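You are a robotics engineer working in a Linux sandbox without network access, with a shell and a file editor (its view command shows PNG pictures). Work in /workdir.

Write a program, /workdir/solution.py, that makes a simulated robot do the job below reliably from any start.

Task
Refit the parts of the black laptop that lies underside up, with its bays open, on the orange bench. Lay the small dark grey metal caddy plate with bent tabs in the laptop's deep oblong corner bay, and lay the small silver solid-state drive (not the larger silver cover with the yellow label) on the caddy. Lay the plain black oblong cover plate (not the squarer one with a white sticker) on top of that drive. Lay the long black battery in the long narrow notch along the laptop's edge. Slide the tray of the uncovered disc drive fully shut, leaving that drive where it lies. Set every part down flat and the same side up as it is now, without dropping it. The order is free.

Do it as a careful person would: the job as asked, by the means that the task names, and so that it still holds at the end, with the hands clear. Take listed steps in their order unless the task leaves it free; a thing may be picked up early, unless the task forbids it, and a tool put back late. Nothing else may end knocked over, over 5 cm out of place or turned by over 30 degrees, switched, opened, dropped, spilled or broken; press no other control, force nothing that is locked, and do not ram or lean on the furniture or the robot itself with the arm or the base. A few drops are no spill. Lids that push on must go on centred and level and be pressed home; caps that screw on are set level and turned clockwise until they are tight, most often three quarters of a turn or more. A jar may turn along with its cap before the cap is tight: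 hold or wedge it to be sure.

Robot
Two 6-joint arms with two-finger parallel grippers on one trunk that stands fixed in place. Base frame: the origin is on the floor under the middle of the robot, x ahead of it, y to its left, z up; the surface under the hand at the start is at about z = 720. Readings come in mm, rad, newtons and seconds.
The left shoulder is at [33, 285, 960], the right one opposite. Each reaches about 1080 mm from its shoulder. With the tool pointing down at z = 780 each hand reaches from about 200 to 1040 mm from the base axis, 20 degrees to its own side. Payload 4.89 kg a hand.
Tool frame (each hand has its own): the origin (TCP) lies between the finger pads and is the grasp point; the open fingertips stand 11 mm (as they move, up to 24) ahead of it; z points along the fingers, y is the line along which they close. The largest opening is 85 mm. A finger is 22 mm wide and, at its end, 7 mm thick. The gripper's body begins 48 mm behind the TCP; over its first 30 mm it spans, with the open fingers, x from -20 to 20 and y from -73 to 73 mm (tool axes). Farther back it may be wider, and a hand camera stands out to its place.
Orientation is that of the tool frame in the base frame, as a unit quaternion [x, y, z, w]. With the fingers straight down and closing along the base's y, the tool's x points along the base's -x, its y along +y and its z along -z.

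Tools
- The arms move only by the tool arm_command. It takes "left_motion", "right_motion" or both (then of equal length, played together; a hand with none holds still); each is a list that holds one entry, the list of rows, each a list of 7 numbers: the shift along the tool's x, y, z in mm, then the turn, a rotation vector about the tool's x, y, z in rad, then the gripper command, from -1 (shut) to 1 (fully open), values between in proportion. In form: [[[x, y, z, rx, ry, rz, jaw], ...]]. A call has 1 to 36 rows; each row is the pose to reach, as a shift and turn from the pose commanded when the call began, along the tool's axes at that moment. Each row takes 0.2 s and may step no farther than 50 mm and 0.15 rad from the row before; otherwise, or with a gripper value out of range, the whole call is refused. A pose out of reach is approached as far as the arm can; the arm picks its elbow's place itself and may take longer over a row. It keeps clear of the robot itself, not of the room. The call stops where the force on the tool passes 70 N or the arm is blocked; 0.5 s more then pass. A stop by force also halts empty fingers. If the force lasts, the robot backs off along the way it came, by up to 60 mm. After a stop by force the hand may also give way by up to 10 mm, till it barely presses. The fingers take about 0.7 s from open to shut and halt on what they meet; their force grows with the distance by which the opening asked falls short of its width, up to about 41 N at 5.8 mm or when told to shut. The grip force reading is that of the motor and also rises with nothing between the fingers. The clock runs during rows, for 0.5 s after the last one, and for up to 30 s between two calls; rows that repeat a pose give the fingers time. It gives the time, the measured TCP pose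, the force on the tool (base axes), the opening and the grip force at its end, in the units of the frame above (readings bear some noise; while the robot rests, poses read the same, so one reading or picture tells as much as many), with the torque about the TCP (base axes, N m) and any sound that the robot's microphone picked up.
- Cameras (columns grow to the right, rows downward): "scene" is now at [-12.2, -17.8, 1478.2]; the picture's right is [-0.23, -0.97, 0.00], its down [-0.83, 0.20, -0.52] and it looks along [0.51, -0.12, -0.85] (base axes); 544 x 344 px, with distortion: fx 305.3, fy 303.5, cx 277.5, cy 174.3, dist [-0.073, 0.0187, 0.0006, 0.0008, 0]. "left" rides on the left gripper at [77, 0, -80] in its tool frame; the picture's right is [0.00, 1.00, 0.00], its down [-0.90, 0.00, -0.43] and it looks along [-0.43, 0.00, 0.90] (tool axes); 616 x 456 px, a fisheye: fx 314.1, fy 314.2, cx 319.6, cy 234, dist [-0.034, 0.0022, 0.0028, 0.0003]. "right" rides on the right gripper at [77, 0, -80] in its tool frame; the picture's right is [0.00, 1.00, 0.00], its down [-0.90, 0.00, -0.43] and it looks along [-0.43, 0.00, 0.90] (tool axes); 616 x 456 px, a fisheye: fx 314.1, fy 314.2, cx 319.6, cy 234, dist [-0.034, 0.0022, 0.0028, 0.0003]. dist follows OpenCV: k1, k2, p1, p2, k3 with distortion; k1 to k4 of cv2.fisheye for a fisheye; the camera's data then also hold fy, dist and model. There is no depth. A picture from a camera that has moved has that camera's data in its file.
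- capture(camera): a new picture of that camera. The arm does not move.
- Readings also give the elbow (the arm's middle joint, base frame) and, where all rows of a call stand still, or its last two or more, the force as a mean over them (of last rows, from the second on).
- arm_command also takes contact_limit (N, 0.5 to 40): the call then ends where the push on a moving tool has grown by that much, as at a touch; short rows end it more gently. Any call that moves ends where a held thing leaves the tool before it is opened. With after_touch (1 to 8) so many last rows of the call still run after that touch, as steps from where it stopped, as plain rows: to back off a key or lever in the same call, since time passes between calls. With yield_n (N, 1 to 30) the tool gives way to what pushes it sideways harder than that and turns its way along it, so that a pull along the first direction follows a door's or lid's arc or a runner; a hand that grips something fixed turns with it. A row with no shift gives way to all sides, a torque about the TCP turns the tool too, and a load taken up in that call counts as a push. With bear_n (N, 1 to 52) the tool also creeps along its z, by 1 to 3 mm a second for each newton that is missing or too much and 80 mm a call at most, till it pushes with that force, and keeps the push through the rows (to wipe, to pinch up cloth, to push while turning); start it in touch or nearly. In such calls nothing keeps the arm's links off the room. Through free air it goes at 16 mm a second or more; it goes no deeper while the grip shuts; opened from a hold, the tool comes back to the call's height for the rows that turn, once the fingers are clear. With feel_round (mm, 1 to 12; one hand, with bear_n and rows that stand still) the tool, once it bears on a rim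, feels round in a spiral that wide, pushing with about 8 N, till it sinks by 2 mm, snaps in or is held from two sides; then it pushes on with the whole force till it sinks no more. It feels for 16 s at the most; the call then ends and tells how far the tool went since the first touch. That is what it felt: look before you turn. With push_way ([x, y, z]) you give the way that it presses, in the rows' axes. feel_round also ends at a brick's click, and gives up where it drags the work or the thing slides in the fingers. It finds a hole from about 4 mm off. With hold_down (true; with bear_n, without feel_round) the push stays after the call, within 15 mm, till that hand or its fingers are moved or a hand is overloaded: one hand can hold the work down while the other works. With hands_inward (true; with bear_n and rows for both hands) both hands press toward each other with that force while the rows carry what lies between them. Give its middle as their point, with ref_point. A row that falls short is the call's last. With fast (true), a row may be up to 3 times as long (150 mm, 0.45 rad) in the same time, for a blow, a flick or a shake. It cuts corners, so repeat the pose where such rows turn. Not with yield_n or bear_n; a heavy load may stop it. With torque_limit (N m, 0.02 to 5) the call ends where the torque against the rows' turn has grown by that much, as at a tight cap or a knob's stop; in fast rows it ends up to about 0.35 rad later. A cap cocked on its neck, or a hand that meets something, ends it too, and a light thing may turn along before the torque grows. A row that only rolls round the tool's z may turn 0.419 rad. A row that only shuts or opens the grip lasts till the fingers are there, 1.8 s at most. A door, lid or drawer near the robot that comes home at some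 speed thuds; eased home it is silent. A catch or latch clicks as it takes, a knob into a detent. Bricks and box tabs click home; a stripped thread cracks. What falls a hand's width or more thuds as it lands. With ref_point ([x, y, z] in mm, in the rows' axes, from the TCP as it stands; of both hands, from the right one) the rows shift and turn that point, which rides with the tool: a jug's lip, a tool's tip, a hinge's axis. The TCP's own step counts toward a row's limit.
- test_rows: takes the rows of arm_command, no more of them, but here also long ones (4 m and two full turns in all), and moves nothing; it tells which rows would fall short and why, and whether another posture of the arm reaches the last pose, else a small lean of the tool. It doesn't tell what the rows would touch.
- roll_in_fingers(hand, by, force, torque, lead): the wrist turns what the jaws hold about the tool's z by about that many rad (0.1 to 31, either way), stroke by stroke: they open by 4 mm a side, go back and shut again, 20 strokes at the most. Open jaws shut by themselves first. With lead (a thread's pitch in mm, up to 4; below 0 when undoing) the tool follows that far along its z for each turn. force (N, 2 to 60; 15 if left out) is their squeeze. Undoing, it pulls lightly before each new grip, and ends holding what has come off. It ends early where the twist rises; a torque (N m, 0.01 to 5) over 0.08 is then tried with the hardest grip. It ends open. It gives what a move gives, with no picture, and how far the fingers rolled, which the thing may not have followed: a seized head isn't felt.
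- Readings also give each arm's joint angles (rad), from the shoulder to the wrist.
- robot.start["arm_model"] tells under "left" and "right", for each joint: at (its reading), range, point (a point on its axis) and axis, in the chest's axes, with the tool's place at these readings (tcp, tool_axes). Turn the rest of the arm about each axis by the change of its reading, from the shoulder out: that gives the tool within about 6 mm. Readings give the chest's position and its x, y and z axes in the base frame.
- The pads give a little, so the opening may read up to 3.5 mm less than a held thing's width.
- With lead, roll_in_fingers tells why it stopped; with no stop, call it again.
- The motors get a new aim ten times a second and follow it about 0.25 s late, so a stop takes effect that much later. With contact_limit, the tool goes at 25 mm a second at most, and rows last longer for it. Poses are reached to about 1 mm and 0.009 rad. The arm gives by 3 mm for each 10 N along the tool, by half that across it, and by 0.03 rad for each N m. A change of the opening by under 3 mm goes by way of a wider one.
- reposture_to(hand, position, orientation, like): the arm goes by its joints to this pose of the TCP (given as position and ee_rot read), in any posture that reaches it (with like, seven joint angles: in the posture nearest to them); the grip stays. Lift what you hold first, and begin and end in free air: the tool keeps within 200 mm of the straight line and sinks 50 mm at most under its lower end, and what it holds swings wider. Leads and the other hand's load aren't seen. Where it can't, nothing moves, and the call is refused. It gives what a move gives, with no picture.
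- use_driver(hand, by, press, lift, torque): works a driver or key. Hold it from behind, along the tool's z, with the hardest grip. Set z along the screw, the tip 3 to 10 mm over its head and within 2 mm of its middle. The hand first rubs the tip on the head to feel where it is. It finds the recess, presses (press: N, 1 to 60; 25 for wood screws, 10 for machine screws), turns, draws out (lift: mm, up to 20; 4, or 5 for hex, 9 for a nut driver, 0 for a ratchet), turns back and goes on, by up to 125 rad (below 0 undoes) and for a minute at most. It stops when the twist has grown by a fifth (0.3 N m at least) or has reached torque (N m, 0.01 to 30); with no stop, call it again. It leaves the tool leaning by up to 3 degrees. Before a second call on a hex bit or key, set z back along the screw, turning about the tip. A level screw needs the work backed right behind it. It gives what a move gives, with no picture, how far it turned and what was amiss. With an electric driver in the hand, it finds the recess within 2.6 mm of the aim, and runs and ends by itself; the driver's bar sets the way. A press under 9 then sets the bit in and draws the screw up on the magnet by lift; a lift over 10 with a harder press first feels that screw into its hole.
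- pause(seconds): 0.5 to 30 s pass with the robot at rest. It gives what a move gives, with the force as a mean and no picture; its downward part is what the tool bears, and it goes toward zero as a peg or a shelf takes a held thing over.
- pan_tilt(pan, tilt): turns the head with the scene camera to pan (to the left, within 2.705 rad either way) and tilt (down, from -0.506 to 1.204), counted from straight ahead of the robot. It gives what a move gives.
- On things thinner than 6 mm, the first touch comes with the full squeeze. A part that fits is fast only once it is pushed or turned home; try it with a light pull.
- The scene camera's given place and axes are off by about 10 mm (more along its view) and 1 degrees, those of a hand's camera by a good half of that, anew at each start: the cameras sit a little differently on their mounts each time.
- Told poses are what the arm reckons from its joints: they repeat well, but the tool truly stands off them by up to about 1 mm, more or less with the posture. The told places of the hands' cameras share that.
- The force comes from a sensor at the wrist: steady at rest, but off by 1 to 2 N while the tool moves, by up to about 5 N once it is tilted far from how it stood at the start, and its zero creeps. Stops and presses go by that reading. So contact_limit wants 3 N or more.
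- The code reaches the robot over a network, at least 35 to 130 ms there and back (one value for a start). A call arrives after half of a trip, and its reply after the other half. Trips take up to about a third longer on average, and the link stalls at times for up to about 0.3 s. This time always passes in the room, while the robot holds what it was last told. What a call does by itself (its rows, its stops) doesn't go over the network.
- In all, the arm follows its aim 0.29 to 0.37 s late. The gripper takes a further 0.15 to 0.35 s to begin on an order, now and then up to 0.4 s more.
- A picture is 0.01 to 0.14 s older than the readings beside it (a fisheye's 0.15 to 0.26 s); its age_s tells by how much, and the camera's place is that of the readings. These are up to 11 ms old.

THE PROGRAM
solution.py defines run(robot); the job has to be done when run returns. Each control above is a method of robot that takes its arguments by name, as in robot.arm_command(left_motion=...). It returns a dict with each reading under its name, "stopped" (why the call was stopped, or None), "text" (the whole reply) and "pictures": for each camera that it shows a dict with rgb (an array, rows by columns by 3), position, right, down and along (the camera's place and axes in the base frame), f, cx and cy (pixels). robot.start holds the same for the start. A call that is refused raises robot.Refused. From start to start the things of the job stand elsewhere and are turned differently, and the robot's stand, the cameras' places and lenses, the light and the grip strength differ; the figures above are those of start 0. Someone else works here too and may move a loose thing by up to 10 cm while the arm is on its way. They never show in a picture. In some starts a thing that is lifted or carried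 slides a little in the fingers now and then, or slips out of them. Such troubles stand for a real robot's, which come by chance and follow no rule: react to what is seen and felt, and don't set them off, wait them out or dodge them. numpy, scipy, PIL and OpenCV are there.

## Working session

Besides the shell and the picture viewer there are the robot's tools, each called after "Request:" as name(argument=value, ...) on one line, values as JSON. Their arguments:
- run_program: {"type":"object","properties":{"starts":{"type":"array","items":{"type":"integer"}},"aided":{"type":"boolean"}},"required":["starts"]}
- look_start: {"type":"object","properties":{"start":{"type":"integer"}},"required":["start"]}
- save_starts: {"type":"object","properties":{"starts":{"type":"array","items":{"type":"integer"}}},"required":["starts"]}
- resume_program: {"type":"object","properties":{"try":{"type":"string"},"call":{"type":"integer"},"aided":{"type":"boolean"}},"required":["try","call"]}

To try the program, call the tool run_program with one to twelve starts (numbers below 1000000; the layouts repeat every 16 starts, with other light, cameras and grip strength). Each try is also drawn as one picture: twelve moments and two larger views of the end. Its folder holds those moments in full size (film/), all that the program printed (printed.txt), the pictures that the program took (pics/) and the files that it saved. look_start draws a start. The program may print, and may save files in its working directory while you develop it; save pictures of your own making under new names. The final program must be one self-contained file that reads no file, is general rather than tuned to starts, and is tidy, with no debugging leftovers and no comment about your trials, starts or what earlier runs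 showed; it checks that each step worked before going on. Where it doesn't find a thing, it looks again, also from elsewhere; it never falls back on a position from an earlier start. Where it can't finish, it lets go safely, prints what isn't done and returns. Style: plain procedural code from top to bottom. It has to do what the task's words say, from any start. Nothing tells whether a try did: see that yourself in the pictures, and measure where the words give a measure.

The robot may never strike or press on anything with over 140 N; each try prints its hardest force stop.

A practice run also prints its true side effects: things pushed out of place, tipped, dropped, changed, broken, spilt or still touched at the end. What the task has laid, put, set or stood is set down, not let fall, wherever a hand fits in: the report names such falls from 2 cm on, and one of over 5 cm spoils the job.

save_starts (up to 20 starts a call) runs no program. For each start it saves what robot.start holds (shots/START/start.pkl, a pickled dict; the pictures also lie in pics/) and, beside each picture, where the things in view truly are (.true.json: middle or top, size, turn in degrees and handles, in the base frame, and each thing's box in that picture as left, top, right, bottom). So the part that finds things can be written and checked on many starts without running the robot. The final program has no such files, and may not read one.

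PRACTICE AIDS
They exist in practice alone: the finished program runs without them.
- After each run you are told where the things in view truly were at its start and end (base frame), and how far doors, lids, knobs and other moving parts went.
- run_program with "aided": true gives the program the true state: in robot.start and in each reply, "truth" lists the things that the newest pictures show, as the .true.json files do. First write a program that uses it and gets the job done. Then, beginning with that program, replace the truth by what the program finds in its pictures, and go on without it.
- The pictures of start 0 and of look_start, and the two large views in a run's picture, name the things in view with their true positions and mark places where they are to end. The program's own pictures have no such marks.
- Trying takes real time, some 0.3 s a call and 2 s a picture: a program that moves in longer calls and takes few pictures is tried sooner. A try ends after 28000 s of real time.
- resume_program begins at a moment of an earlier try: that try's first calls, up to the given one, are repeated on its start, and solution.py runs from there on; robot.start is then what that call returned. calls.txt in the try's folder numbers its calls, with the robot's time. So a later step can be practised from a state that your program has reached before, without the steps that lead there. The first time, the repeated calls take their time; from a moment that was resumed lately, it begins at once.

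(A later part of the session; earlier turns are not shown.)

```bash
cd /workdir; cat main.py
```

```text
"""Refit a laptop's battery, caddy, solid-state drive and cover plate, and shut its disc tray.

Things are found by fitting edge models to pictures from the left hand's camera, whose mount is
first calibrated on the laptop. Heights are felt by touch. The left hand moves the parts and pushes
the tray while the right hand steadies the disc drive.

Lengths are in mm and angles in degrees. A pose is a 4 x 4 matrix, in the base frame unless said
otherwise. A thing's own frame has x along its length and z up, with z = 0 at its top.
"""
import math

import cv2
import numpy as np
from scipy.spatial.transform import Rotation

GAMMA = 2.2          # of the cameras
WIDE = 85.0          # the gripper's largest opening
SURE = 0.68          # agreement from which a model counts as found
PARK = (700, -400, 1120)
SURVEY = [(400, 170), (400, -170), (650, -200), (720, 60), (900, 40), (650, 300)]

MOUNT = np.zeros(6)  # correction of the left camera's place (mm) and axes (rad), in its own axes
STATE = {}           # the robot, its last readings and what is known of the bench


class Trouble(Exception):
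    """A step didn't work; it may be tried again."""


# ---------------------------------------------------------------- poses

def shift(x=0.0, y=0.0, z=0.0):
    pose = np.eye(4)
    pose[:3, 3] = x, y, z
    return pose


def turn(axis, degrees):
    pose = np.eye(4)
    pose[:3, :3] = Rotation.from_euler(axis, degrees, degrees=True).as_matrix()
    return pose


def nudge(six):
    """The pose made of a shift and a rotation vector (rad)."""
    pose = shift(*six[:3])
    pose[:3, :3] = Rotation.from_rotvec(six[3:6]).as_matrix()
    return pose


def between(a, b):
    """The shift and rotation vector (rad) that lead from pose a to pose b, in the axes of a."""
    step = np.linalg.inv(a) @ b
    return np.r_[step[:3, 3], Rotation.from_matrix(step[:3, :3]).as_rotvec()]


def apply(pose, points):
    return np.asarray(points, float) @ pose[:3, :3].T + pose[:3, 3]


def heading(pose):
    return math.degrees(math.atan2(pose[1, 0], pose[0, 0]))


def tilt(pose):
    return math.degrees(math.acos(np.clip(pose[2, 2], -1, 1)))


def levelled(pose):
    return shift(*pose[:3, 3]) @ turn("z", heading(pose))


def at_height(pose, z):
    return shift(z=z - pose[2, 3]) @ pose


def wrap(angle, middle=0.0, period=360.0):
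    return (angle - middle + period / 2) % period + middle - period / 2


def pointing_down(position, yaw, lean=0.0):
    """A tool pose with the fingers down, their tips leaning toward the direction yaw."""
    return shift(*position) @ turn("z", yaw) @ turn("y", 180 - lean)


def tips(opening):
    """How far the fingertips stand ahead of the TCP."""
    return np.interp(opening, [0, 20, 40, 55, 70, 76, 81.3, 85.1], [23.5, 23.8, 22.4, 19.7, 15.9, 14.2, 12.4, 10.6])


# ---------------------------------------------------------------- what the things look like

def chain(corners, z, wall=0.0, sign=0):
    """Edges from corner to corner at height z, with the inside on their left and a wall of that
    depth under them. sign is 1 if the inside is the brighter side, -1 if the darker, 0 if either."""
    return [(np.r_[a, z], np.r_[b, z], wall, sign) for a, b in zip(corners, corners[1:])]


def disc(x, y, radius, z, sign):
    return chain([(x + radius * math.cos(a), y + radius * math.sin(a)) for a in np.linspace(0, 2 * np.pi, 9) + np.pi / 8], z, sign=sign)


def patch(x0, x1, y0, y1, z, wall=0.0, sign=0):
    return chain([(x0, y0), (x1, y0), (x1, y1), (x0, y1), (x0, y0)], z, wall, sign)


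def model(name, box, tone, edges, **handling):
    """A thing whose body fills box = (x0, x1, y0, y1, z0, z1), with samples along its edges."""
    rows = []
    for a, b, wall, sign in edges:
        length = np.linalg.norm(b - a) - 2
        along = (b - a) / (length + 2)
        count = max(1, round(length / 4))
        rows += [[*(a + along * (1 + (k + 0.5) * length / count)), *along, length / count, wall, sign] for k in range(count)]
    rows = np.array(rows)
    radius = math.hypot(box[1] - box[0], box[3] - box[2]) / 2
    return dict(handling, name=name, box=box, radius=radius, tone=tone, point=rows[:, :3], along=rows[:, 3:6],
                out=np.cross(rows[:, 3:6], [0, 0, 1]), length=rows[:, 6], wall=rows[:, 7], sign=rows[:, 8])


def corners_of(box):
    return np.array([[x, y, z] for x in box[:2] for y in box[2:4] for z in box[4:]], float)


# The laptop's origin is over the middle of the corner bay; the battery notch is on its -y side.
LAPTOP = model("laptop", (-66.5, 267, -179.6, 48.2, -32, 0), "grey", [
    *chain([(266, 48.2), (-66.5, 48.2), (-66.5, -88)], -0.3, 29),                       # outline
    *chain([(224, -179.4), (267, -179.4), (267, -108)], -0.5, 28),
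    *chain([(-62, -179.3), (10, -179.3)], -0.5, 26),
    *chain([(30, -179.9), (205, -179.9)], -17.3),                                       # notch
    *chain([(221, -129.5), (16, -129.5)], 0.5, sign=-1),
    *chain([(-57.3, 39), (-57.3, -39)], 0, sign=-1),                                    # rims of the bays
    *chain([(56.6, -41), (56.6, -106)], 0.5, sign=-1),
    *[edge for x in (-27.2, 2.8, 32.8)                                                  # pads in the bay
      for edge in chain([(x, 38), (x, 26.5), (x + 11.7, 26.5), (x + 11.7, 38)], -11.7, sign=1)],
    *patch(-49.2, -42.5, 18.6, 30.2, -8.6, sign=1), *patch(-55.2, -45.5, -5.5, 6.2, -3.5, sign=1),
    *patch(76.9, 81.7, 3.4, 19.2, -2.5, sign=1), *patch(87, 102.4, -30.4, -24, -2.8, sign=1),   # connectors
    *patch(58.9, 65.6, -32.5, -22.8, -3.5, sign=1),
    *patch(83.1, 93.4, -96.2, -44.3, -3.8, sign=1), *chain([(101.3, -37), (101.3, -98)], -4.8, sign=1),   # memory
    *patch(105.9, 111.7, -105.7, -34.8, -1.6, sign=1)])

# The tray slides along the drive's x, and their frames coincide when it is shut.
DRIVE = model("disc drive", (-64, 64, -64, 64, -11, 0), "grey", [
    *chain([(63, 63.9), (-38.3, 63.9), (-64.2, 39.5), (-64.2, -30.4), (-41.6, -64.8), (63, -64.8)], 0, sign=1),
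    *patch(-55.3, -48.1, -22.8, 23.6, -5.3, sign=-1)])
TRAY = model("disc tray", (-39, 68.5, -61, 61, -11, 0), "grey", [
    *chain([(-19.8, 14.2), (-21.4, -8.4), (-5.3, -22.1), (14.3, -18.1), (55.8, 37), (31.5, 56), (-19.8, 14.2)], -3.6, sign=1)])

# A part is gripped across its width with the fingertips at depth under its top. Its home is given in
# the laptop's frame, where the fingertips can sink no lower than rim. It may go in turned by any of flips.
BATTERY = model("battery", (-102, 102, -20.4, 27.1, -20, 0), "dark", [
    *chain([(-66, 20.4), (-101.8, 20.4), (-101.8, -20.4), (101.8, -20.4), (101.8, 20.4)], -1, 20),
    *chain([(95, 27.1), (-57, 27.1)], -6.5, 14),
    *patch(30.2, 80.6, -16.7, -4.4, 0, sign=1), *disc(43.2, 3.85, 5.3, 0, 1), *disc(54.6, 3.85, 5.3, 0, 1)],     # its marks
    width=41, depth=5.5, home=(118.5, -159.3, 3), rim=-4, flips=[0])
CADDY = model("caddy", (-47.5, 47.5, -37, 37, -5.5, 0), "dark", [
    *chain([(-47, -37), (47, -37)], 0, 5.5), *chain([(47, 37), (-47, 37)], 0, 5.5), *chain([(47.4, -21), (47.4, 25)], 0),
    *chain([(-47.4, 37), (-47.4, 6)], 0), *chain([(-47.4, -6), (-47.4, -37)], 0), *chain([(-46, -28.3), (45, -28.3)], 0, sign=1),
    *patch(-54.3, -46.3, -5, 5, 0.2), *patch(46.3, 54.3, 26.2, 36.2, 0.2), *patch(46.3, 54.3, -32.2, -22.2, 0.2)],
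    width=74, depth=5.5, home=(1.5, -0.4, -8), rim=0, flips=[0, 180])
SSD = model("solid-state drive", (-50, 50, -35, 35, -7, 0), "silver", [
    *chain([(49.8, 28), (49.8, 35), (-49.8, 35), (-49.8, -35), (49.8, -35), (49.8, -23)], 0, 7),
    *chain([(45.1, -21), (45.1, 26)], 0), *patch(-39.3, 33.8, -24.6, 24.4, 0, sign=1)],
    width=70, depth=7, home=(4.5, -0.4, -1), rim=0, flips=[0, 180])
COVER = model("cover plate", (-72, 72, -38, 38, -3, 0), "dark", patch(-72.2, 72.2, -38.1, 38.1, 0, 2),
              width=76, depth=3, home=(17, -0.4, 2), rim=0, flips=[0, 180])


# ---------------------------------------------------------------- measuring in pictures

def make_view(picture, tool_pose, opening):
    told = shift(*picture["position"])
    u, _, vt = np.linalg.svd(np.array([picture["right"], picture["down"], picture["along"]], float).T)
    told[:3, :3] = u @ vt
    light = cv2.GaussianBlur((picture["rgb"].astype(np.float32) / 255) ** GAMMA, (0, 0), 0.6)
    return dict(picture, told=told, light=light, image=255 * light ** (1 / GAMMA), tool=tool_pose, opening=opening)


def eye(view, mount=MOUNT):
    return view["told"] @ nudge(mount)


def project(view, points, mount=MOUNT):
    """The pixels of points in a hand camera's fisheye picture."""
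    q = apply(np.linalg.inv(eye(view, mount)), points)
    radius = np.hypot(q[..., 0], q[..., 1]) + 1e-9
    angle = np.arctan2(radius, q[..., 2])
    scale = angle * np.polyval([*view["dist"][3::-1], 1], np.minimum(angle, 1.5) ** 2) / radius
    return np.stack([view["f"] * q[..., 0] * scale + view["cx"], view["fy"] * q[..., 1] * scale + view["cy"]], -1)


def sample(image, pixels, how=cv2.INTER_LINEAR):
    pixels = pixels.astype(np.float32)
    return cv2.remap(image, pixels[..., 0], pixels[..., 1], how, borderMode=cv2.BORDER_REPLICATE)


def clear_mask(view, hidden_by=()):
    """Where a picture shows the room, and neither the gripper nor the given (thing, pose) pairs."""
    rows, columns = view["image"].shape[:2]
    mask = np.zeros((rows, columns), np.uint8)
    cv2.circle(mask, (columns // 2, rows // 2), int(0.49 * columns), 1, -1)
    mask[:3], mask[-22:] = 0, 0
    half, tip = view["opening"] / 2, tips(view["opening"])
    solids = [apply(pose, corners_of(thing["box"])) for thing, pose in hidden_by]
    for side in (-1, 1):
        pad = corners_of((-11, 11, side * half, side * (half + 8), tip - 38, tip))
        link = np.r_[corners_of((-14, 18, side * (half + 6), side * (half + 22), tip - 48, tip - 38)),
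                     corners_of((-14, 18, side * 12, side * (half / 2 + 52), -80, -65))]
        solids += [apply(view["tool"], pad), apply(view["tool"], link)]
    for solid in solids:
        a, b = np.triu_indices(len(solid))
        hull = cv2.convexHull(project(view, (solid[a] + solid[b]) / 2).astype(np.int32))
        cv2.fillConvexPoly(mask, hull, 0)
        cv2.polylines(mask, [hull], True, 0, 7)
    return mask


def match_edges(view, thing, pose, reach, mask):
    """For each sample of a thing's edges, the best edge in the picture within reach pixels across it."""
    point = thing["point"].copy()
    wall_seen = np.sum((between(pose, eye(view))[:3] - point) * thing["out"], 1) > 0
    point[:, 2] -= thing["wall"] * wall_seen
    middle, along, out = (project(view, apply(pose, point + step)) for step in (0, thing["along"], thing["out"]))
    along, out = along - middle, out - middle
    across = np.c_[-along[:, 1], along[:, 0]] / np.linalg.norm(along, axis=1)[:, None]
    across *= np.sign(np.sum(across * out, 1))[:, None]
    steps = np.arange(-reach - 1, reach + 1.01, 0.5)
    spots = middle[:, None] + across[:, None] * steps[:, None]
    stroke = (along * thing["length"][:, None])[:, None]
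    profile = sum(sample(view["light"], spots + k * stroke, cv2.INTER_CUBIC) for k in (-0.4, -0.2, 0, 0.2, 0.4)) / 5
    slope = profile[:, :-2] - profile[:, 2:]
    sign = thing["sign"][:, None]
    strength = np.where(sign == 0, np.sqrt(np.mean(slope ** 2, 2)), sign * slope.mean(2))
    inner, offsets, rows = strength[:, 1:-1], steps[2:-2], np.arange(len(point))
    peaks = (inner >= strength[:, :-2]) & (inner > strength[:, 2:])
    best = np.argmax(peaks * inner * np.exp(-(offsets / reach) ** 2), 1)
    before, top, after = (strength[rows, best + k] for k in range(3))
    contrast = 255 / GAMMA * top / np.maximum(profile[rows, best + 2].mean(1), 0.004) ** (1 - 1 / GAMMA)
    visible = sample(mask, middle[:, None], cv2.INTER_NEAREST)[:, 0] > 0
    found = visible & peaks[rows, best] & (contrast > 1.5)
    offset = found * (offsets[best] + 0.25 * (after - before) / np.maximum(2 * top - before - after, 1e-9))
    return dict(view=view, point=point, pixel=middle + across * offset[:, None], across=across, offset=offset,
                zoom=np.linalg.norm(along, axis=1), visible=visible, weight=found * contrast / (np.abs(contrast) + 6))


def solve(matches, pose, prior, slack, scale):
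    """Robust least squares for a pose, drawn toward prior as tightly as the six numbers of slack say.
    With twelve numbers, the last six are the slack of the camera's mount, which is corrected too."""
    def misfit(x):
        mount = x[6:] if len(x) > 6 else MOUNT
        return np.concatenate([np.sum((project(m["view"], apply(prior @ nudge(x), m["point"]), mount) - m["pixel"]) * m["across"], 1)
                               for m in matches])

    unit = np.resize([1, 1, 1, *np.radians([1, 1, 1])], len(slack))
    stiffness = (unit * slack) ** -2
    weight = np.concatenate([m["weight"] for m in matches])
    x = np.r_[between(prior, pose), MOUNT][:len(slack)]
    for soften in (3, 2, 1, 1):
        error = misfit(x)
        jacobian = np.array([misfit(x + step) - error for step in np.diag(0.01 * unit)]) / (0.01 * unit[:, None])
        weighted = jacobian * weight / (1 + (error / (scale * soften)) ** 2) ** 2
        x -= np.linalg.solve(weighted @ jacobian.T + np.diag(stiffness), weighted @ error + stiffness * x)
    if len(x) > 6:
        MOUNT[:] = x[6:]
    return prior @ nudge(x)


def likeness(colours, tone):
    """From 0 to 1, how well colours suit a thing that is "dark", "silver" or any "grey"."""
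    high, low = colours.max(-1), colours.min(-1)
    grey = np.clip((0.45 - (high - low) / (high + 25)) / 0.2, 0, 1)
    return grey * np.clip(dict(grey=1, dark=(190 - low) / 50, silver=(low - 70) / 50)[tone], 0, 1)


def agreement(view, thing, pose, mask):
    """From 0 to 1, how well a picture bears out a thing's colour and its edges on every side."""
    match = match_edges(view, thing, pose, 4, mask)
    good = np.minimum(2 * match["weight"], 1) * np.exp(-(match["offset"] / np.maximum(0.8, 0.4 * match["zoom"])) ** 4)
    side = np.round(np.arctan2(thing["out"][:, 1], thing["out"][:, 0]) / (np.pi / 2)).astype(int) % 4
    edges = np.prod((np.bincount(side, good) + 1) / (np.bincount(side, match["visible"]) + 2)) ** 0.25
    x0, x1, y0, y1 = thing["box"][:4]
    x, y = np.meshgrid(np.linspace(x0 + 8, x1 - 8, 12), np.linspace(y0 + 8, y1 - 8, 8))
    pixels = project(view, apply(pose, np.dstack([x, y, 0 * x])))
    clear = sample(mask, pixels, cv2.INTER_NEAREST)
    colour = np.sum(likeness(sample(view["image"], pixels), thing["tone"]) * clear) / max(clear.sum(), 1)
    return edges * min(1.0, colour / 0.7)


def fit(views, thing, pose, slack, hidden_by=(), reaches=(8, 5, 3, 2)):
    """Fit a thing to the edges in some pictures, starting from pose. Gives its pose and the agreement."""
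    if thing is LAPTOP:
        hidden_by = [*hidden_by, *((part, pose @ shift(*part["home"])) for part in STATE["placed"])]
    masks = [clear_mask(view, hidden_by) for view in views]
    prior = pose
< truncated lines 296-440 >
...jaw(hand, opening)
    move(hand, at_height(goal, max(goal[2, 3], safe)))
    if goal[2, 3] < safe:
        move(hand, goal, step=25)


def feel_top(hand, spot):
    """Set the shut fingertips on a surface near the tool pose spot. Gives the height at which they met it, or None."""
    above = spot @ shift(z=-tips(0))
    travel(hand, shift(z=25) @ above, 0)
    if touch(hand, shift(z=6) @ above, step=2.5) or touch(hand, shift(z=-8) @ above):
        return (tool(hand) @ shift(z=tips(0)))[2, 3]
    return None


def snap():
    return make_view(STATE["robot"].capture(camera="left")["pictures"]["left"], tool("left"), gap())


def look(target, distance, yaw, lean=0.0):
    """A picture of target from that distance; the hand leans further where the arm is too short."""
    for more in (0, 12, 24, 36):
        goal = pointing_down((0, 0, 0), yaw, min(lean + more, 25))
        camera = goal @ STATE["camera"]
        goal[:3, 3] = target - camera[:3, 3] - distance * camera[:3, 2]
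        if reachable(goal):
            break
    travel("left", goal, WIDE)
    return snap()


# ---------------------------------------------------------------- finding things

def survey(lap):
    """Take pictures of the whole bench, from other places on each lap."""
    spots = [np.array([x + 25 * lap, y, STATE["bench"]]) for x, y in SURVEY]
    STATE["survey"] = [(spot, look(spot, 380 - 40 * lap, outward(spot) + 30 - 30 * lap, -15)) for spot in spots]


def search(view, thing, place, radius):
    """Search a picture for a thing that lies near place, on the bench or on something else there."""
    return best_of(locate(view, thing, (*place[:2], STATE["bench"] - thing["box"][4] + lift), radius) for lift in (0, 29))


def sightings(thing):
    """Poses where a thing may be, likeliest first: as last seen, then from ever new surveys."""
    if thing["name"] in STATE["seen"]:
        yield STATE["seen"][thing["name"]]
    for lap in range(3):
        if lap or not STATE["survey"]:
            survey(lap)
        tried = []
        for pose, sure in sorted((search(view, thing, spot, 240) for spot, view in STATE["survey"]), key=lambda pair: -pair[1]):
            if sure > 0.6 and all(np.linalg.norm(pose[:2, 3] - place) > 40 for place in tried):
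                tried.append(pose[:2, 3])
                yield pose


def find(thing):
    """The pose of a thing from a close look along it, and that picture."""
    for pose in sightings(thing):
        for _ in range(2):
            middle = apply(pose, corners_of(thing["box"]).mean(0))
            view = look(middle, 150 + thing["radius"], wrap(heading(pose), outward(middle), 180), -5)
            guess, (pose, sure) = pose, search(view, thing, pose[:3, 3], 130)
            if sure > SURE:
                STATE["seen"][thing["name"]] = pose
                return pose, view
            if sure < 0.5 or np.linalg.norm((pose - guess)[:2, 3]) < 20:
                break
    raise Trouble(f"the {thing['name']} wasn't found")


def measure_laptop():
    """Find the laptop, feel its height, and calibrate the camera's mount on it from several sides."""
    laptop = level = levelled(find(LAPTOP)[0])
    slack = [30, 30, 30, 0.1, 0.1, 3, 8, 8, 12, 1, 1, 1]
    matches = []
    for x, y, distance, yaw, lean in [(100, -70, 330, -90, -5), (100, -50, 210, 0, 0), (120, -110, 180, -90, 10),
                                      (140, -70, 210, 180, 0), (40, -10, 150, 180, -10)]:
        view = look(apply(level, (x, y, 0)), distance, heading(level) + yaw, lean)
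        seen, sure = locate(view, LAPTOP, laptop[:3, 3], 30, heading(laptop) + np.array([-2, 0, 2]), (10, 10, 10, 1, 1, 3))
        if sure > 0.6:
            matches.append(match_edges(view, LAPTOP, seen, 2, clear_mask(view)))
            for scale in (10, 2):
                laptop = solve(matches, laptop, level, slack, scale)
    if len(matches) < 4:
        raise Trouble("the laptop isn't seen clearly")
    top = feel_top("left", pointing_down(apply(laptop, (-10, -80, 0)), heading(laptop) - 90))
    if top is None:
        raise Trouble("the laptop isn't felt where it was seen")
    slack[2] = 0.05
    for scale in (10, 2):
        laptop = solve(matches, laptop, at_height(level, top), slack, scale)
    STATE["laptop"], STATE["bench"] = levelled(laptop), top + LAPTOP["box"][4]


def follow_laptop(view, hidden_by):
    """The laptop's pose as a new picture has it."""
    laptop, sure = fit([view], LAPTOP, STATE["laptop"], (2, 2, 0.5, 0.1, 0.1, 0.5), hidden_by, (6, 3, 2))
    if sure < 0.4:
        STATE["laptop"] = None
        raise Trouble("the laptop isn't where it was")
    return laptop


# ---------------------------------------------------------------- the parts

def home_of(part, laptop, like):
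    """A part's pose in the laptop, with its ends the way round that is nearest to the pose like."""
    homes = [laptop @ shift(*part["home"]) @ turn("z", flip) for flip in part["flips"]]
    return max(homes, key=lambda home: home[:3, 0] @ like[:3, 0])


def grip_on(part, pose, lean):
    """The tool pose whose fingers take a part across its width, leaning along its length."""
    flip = wrap(heading(pose), outward(pose[:3, 3]), 180) - heading(pose)
    rest = levelled(pose) if tilt(pose) < 2 else pose
    corner = 11 * math.sin(math.radians(lean))      # a leaning fingertip's corner stands this much lower
    return rest @ pointing_down((0, 0, corner - part["depth"]), flip, lean) @ shift(z=-tips(part["width"]))


def hover_over(part):
    """Bring the open fingers over a part, following it if it was moved. Gives its pose and the grip."""
    for _ in range(3):
        pose, far = find(part)
        margin = turn("z", outward(pose[:3, 3]))[:3, 0] * 12
        lean = next((a for a in range(0, 30, 3) if reachable(shift(*margin) @ grip_on(part, pose, a))), 30)
        travel("left", shift(z=25) @ grip_on(part, pose, lean), part["width"] + 8)
        near = snap()
        pose, _ = fit([far, near], part, pose, (3, 3, 3, 3, 3, 2), reaches=(6, 3, 2))
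        if fit([near], part, pose, (1, 1, 1, 1, 1, 1), reaches=(3, 2))[1] > 0.6:
            return pose, grip_on(part, pose, lean)
    raise Trouble(f"the {part['name']} doesn't stay where it was seen")


def holds(part):
    return STATE["jaw"]["left"] == -1 and abs(gap() - part["width"]) < 4


def pick(part):
    """Take a part and lift it clear. Gives its pose in the tool's frame."""
    pose, grip = hover_over(part)
    advance = tips(part["width"]) - tips(gap())       # the fingertips come forward as they shut
    move("left", shift(z=10) @ grip, step=10, exact=True)
    touched = touch("left", shift(z=-advance - 1.5) @ grip)
    short = tool("left")[2, 3] + advance - grip[2, 3] if touched else 0
    if short > part["depth"] / 2 + 1:
        raise Trouble(f"something is in the fingers' way at the {part['name']}")
    move("left", shift(z=short + 0.2) @ grip)
    set_jaw("left", 0)
    in_hand = np.linalg.inv(tool("left")) @ pose
    if not holds(part):
        raise Trouble(f"the {part['name']} isn't between the fingers")
    move("left", shift(z=9) @ tool("left"), step=3)
    return in_hand


def see_in_hand(part, in_hand):
    """Look whether the held part has slid. Gives its pose in the tool's frame, and the picture."""
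    if not holds(part):
        raise Trouble(f"the {part['name']} slipped out")
    view, pose, slack = snap(), tool("left") @ in_hand, (4, 1, 3, 1, 6, 1)
    slid, sure = best_of(fit([view], part, pose @ shift(x) @ turn("y", pitch), slack, reaches=(reach, 7, 4, 2))
                         for x, pitch in [(0, 0), (-7, 0), (7, 0), (0, -6), (0, 6)] for reach in (7, 14))
    pose, _ = best_of([(pose, 0.5), fit([view], part, pose, slack, reaches=(4, 3, 2)), (slid, sure - 0.1)])
    return np.linalg.inv(tool("left")) @ pose, view


def carry(part, in_hand):
    """Carry a part, low and level, to over its home. Gives its pose in the tool's frame."""
    laptop, thickness = STATE["laptop"], -part["box"][4]
    flip = min(part["flips"], key=lambda a: (laptop @ turn("z", a) @ np.linalg.inv(in_hand))[:3, 1] @ laptop[:3, 1])
    x, y, _ = between(laptop, tool("left") @ in_hand)[:3]
    route = [(*part["home"][:2], 24)]
    if y > 60 + part["radius"]:                       # from in front, the way over the bay passes nothing tall
        route = [(0, 60 + part["radius"], 13), (0, 0, 22)] + route
    rise("left", tool("left")[2, 3] + apply(laptop, route[0])[2] + thickness - (tool("left") @ in_hand)[2, 3])
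    for x, y, z in route:
        in_hand, _ = see_in_hand(part, in_hand)
        move("left", laptop @ shift(x, y, z + thickness) @ turn("z", flip) @ np.linalg.inv(in_hand), step=25)
    return in_hand


def lower(part, in_hand):
    """Line the held part up with its home, lower it till it or the fingers rest, and let go."""
    lowest = max(0, part["rim"] + part["depth"] - part["home"][2])     # how far over its home it may end
    clear = 6 - part["box"][4] - part["home"][2]                       # and where it is clear of the laptop
    for _ in range(6):
        in_hand, view = see_in_hand(part, in_hand)
        pose = tool("left") @ in_hand
        home = home_of(part, follow_laptop(view, [(part, pose)]), pose)
        off, goal = between(home, pose), home @ np.linalg.inv(in_hand)
        lined_up = np.linalg.norm(off[:2]) + abs(off[5]) * part["radius"] < 2
        if lined_up and off[2] < lowest + 2.5:
            set_jaw("left", part["width"] + 5)
            move("left", shift(z=20) @ tool("left"), step=5)
            return
        rise("left", goal[2, 3] + clear)
        move("left", shift(z=clear) @ goal, step=8, exact=True)
        if lined_up:
            touch("left", shift(z=-3) @ goal)
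    raise Trouble(f"the {part['name']} doesn't go in")


def settled(part):
    """Whether a part is felt at its height at its home and not seen askew; if it is off, it is slid there."""
    for _ in range(3):
        home = STATE["laptop"] @ shift(*part["home"])
        view = look(home[:3, 3], 100 + part["radius"], heading(home) + 180, -10)
        home = follow_laptop(view, [(part, home)]) @ shift(*part["home"])
        starts = [home @ shift(x, y, z) @ turn("z", flip) for flip in part["flips"]
                  for x, y, z in [(0, 0, 0), (-6, 0, 4), (6, 0, 4), (0, -5, 4), (0, 5, 4)]]
        pose, sure = best_of(fit([view], part, start, (3, 3, 3, 4, 4, 2)) for start in starts)
        top = feel_top("left", pointing_down(home[:3, 3], heading(home) - 90))
        if top is None or top < home[2, 3] - 1.8:
            return False
        back, skew = (home - pose)[:2, 3], wrap(heading(pose) - heading(home), 0, 180)
        if top < home[2, 3] + 2.2 and (sure < SURE or np.linalg.norm(back) < 6 and abs(skew) < 5):
            return True
        move("left", shift(z=-1.5) @ tool("left"))
        touch("left", shift(*back) @ tool("left"), force=10)
    return False


def refit(part):
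    """Lay a part in its home, unless an earlier go has left it there."""
    last = STATE["seen"].get(part["name"])
    near_home = last is not None and np.linalg.norm(last[:2, 3] - apply(STATE["laptop"], part["home"])[:2]) < 50
    if not (near_home and settled(part)):
        in_hand = pick(part)
        try:
            lower(part, carry(part, in_hand))
        finally:
            STATE["seen"][part["name"]] = at_height(levelled(tool("left") @ in_hand), STATE["laptop"][2, 3])
        if not settled(part):
            raise Trouble(f"the {part['name']} doesn't lie flat in its place")
    STATE["placed"].append(part)


# ---------------------------------------------------------------- the tray

def see_tray():
    """The disc drive's pose and how far its tray stands out."""
    tray, view = find(TRAY)
    tray, _ = fit([view], TRAY, at_height(levelled(tray), STATE["laptop"][2, 3] - DRIVE["box"][4]), (3, 3, 0.3, 0.2, 0.2, 2))
    drive, sure = best_of(fit([view], DRIVE, tray @ shift(-x), (5, 1, 0.3, 0.1, 0.1, 1)) for x in range(0, 100, 6))
    if sure < 0.6:
        raise Trouble("the disc drive isn't seen round its tray")
    return drive, between(drive, tray)[0]


def push_tray(drive, out):
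    """Hold the drive down by its rear plate with the right hand, and push the tray home with the left."""
    across = wrap(heading(drive) - 90, 0, 180) - heading(drive)
    pusher = drive @ pointing_down((TRAY["box"][1] + 7, 0, -7), across) @ shift(z=-tips(0))
    along = drive[:3, 0]
    travel("left", shift(*along * (out + 10)) @ shift(z=30) @ pusher, 0)
    if feel_top("right", drive @ shift(-48, 0, -5.3) @ turn("y", -20) @ pointing_down((0, 0, 0), across)) is None:
        raise Trouble("the disc drive isn't felt where it was seen")
    move("right", shift(z=-2.5) @ tool("right"))
    if touch("left", shift(*along * (out + 10)) @ pusher, step=2):
        raise Trouble("something is in the way in front of the tray")
    touch("left", shift(*along * 8) @ pusher, step=2.5, force=6)
    touch("left", shift(*along * -3) @ pusher, step=0.5, force=4)
    move("left", shift(*along * 8) @ tool("left"), step=4)
    clear_hands()


def shut_tray():
    drive, out = see_tray()
    if out > 1:
        push_tray(drive, out)
        if see_tray()[1] > 1:
            raise Trouble("the tray still stands out")


# ---------------------------------------------------------------- the job

def clear_hands():
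    """Set down what the left hand holds, raise both hands and put the right one aside."""
    if STATE["jaw"]["left"] == -1 and gap() > 3:
        touch("left", at_height(tool("left"), STATE["bench"]), step=1.5)
        set_jaw("left", gap() + 6)
    for hand in ("left", "right"):
        rise(hand, STATE["bench"] + 130)
    move("right", pointing_down(PARK, 0))


def attempt(step, *arguments):
    """Do a step, trying again after trouble. Tells whether it was done."""
    for _ in range(5):
        try:
            clear_hands()
            if STATE["laptop"] is None:
                measure_laptop()
            step(*arguments)
            return True
        except (Trouble, STATE["robot"].Refused) as trouble:
            print("Trouble:", trouble)
    return False


def run(robot):
    start = robot.start
    STATE.update(robot=robot, reading=start, jaw=dict(left=1.0, right=1.0), bench=720.0, laptop=None,
                 arm_base=start["arm_model"]["left"]["point"][0][:2], survey=[], seen={}, placed=[])
    STATE["camera"] = np.linalg.inv(tool("left")) @ make_view(start["pictures"]["left"], tool("left"), WIDE)["told"]
    MOUNT[:] = 0

    undone = [] if attempt(shut_tray) else ["the disc tray isn't shut"]
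    attempt(refit, BATTERY)
    for part in (CADDY, SSD, COVER):
        if not attempt(refit, part):
            break
    placed = [part["name"] for part in STATE["placed"]]
    undone += [f"the {part['name']} isn't in place" for part in (BATTERY, CADDY, SSD, COVER) if part["name"] not in placed]
    attempt(lambda: None)
    print("Not done: " + "; ".join(undone) if undone else "All parts are in place and the tray is shut.")
```

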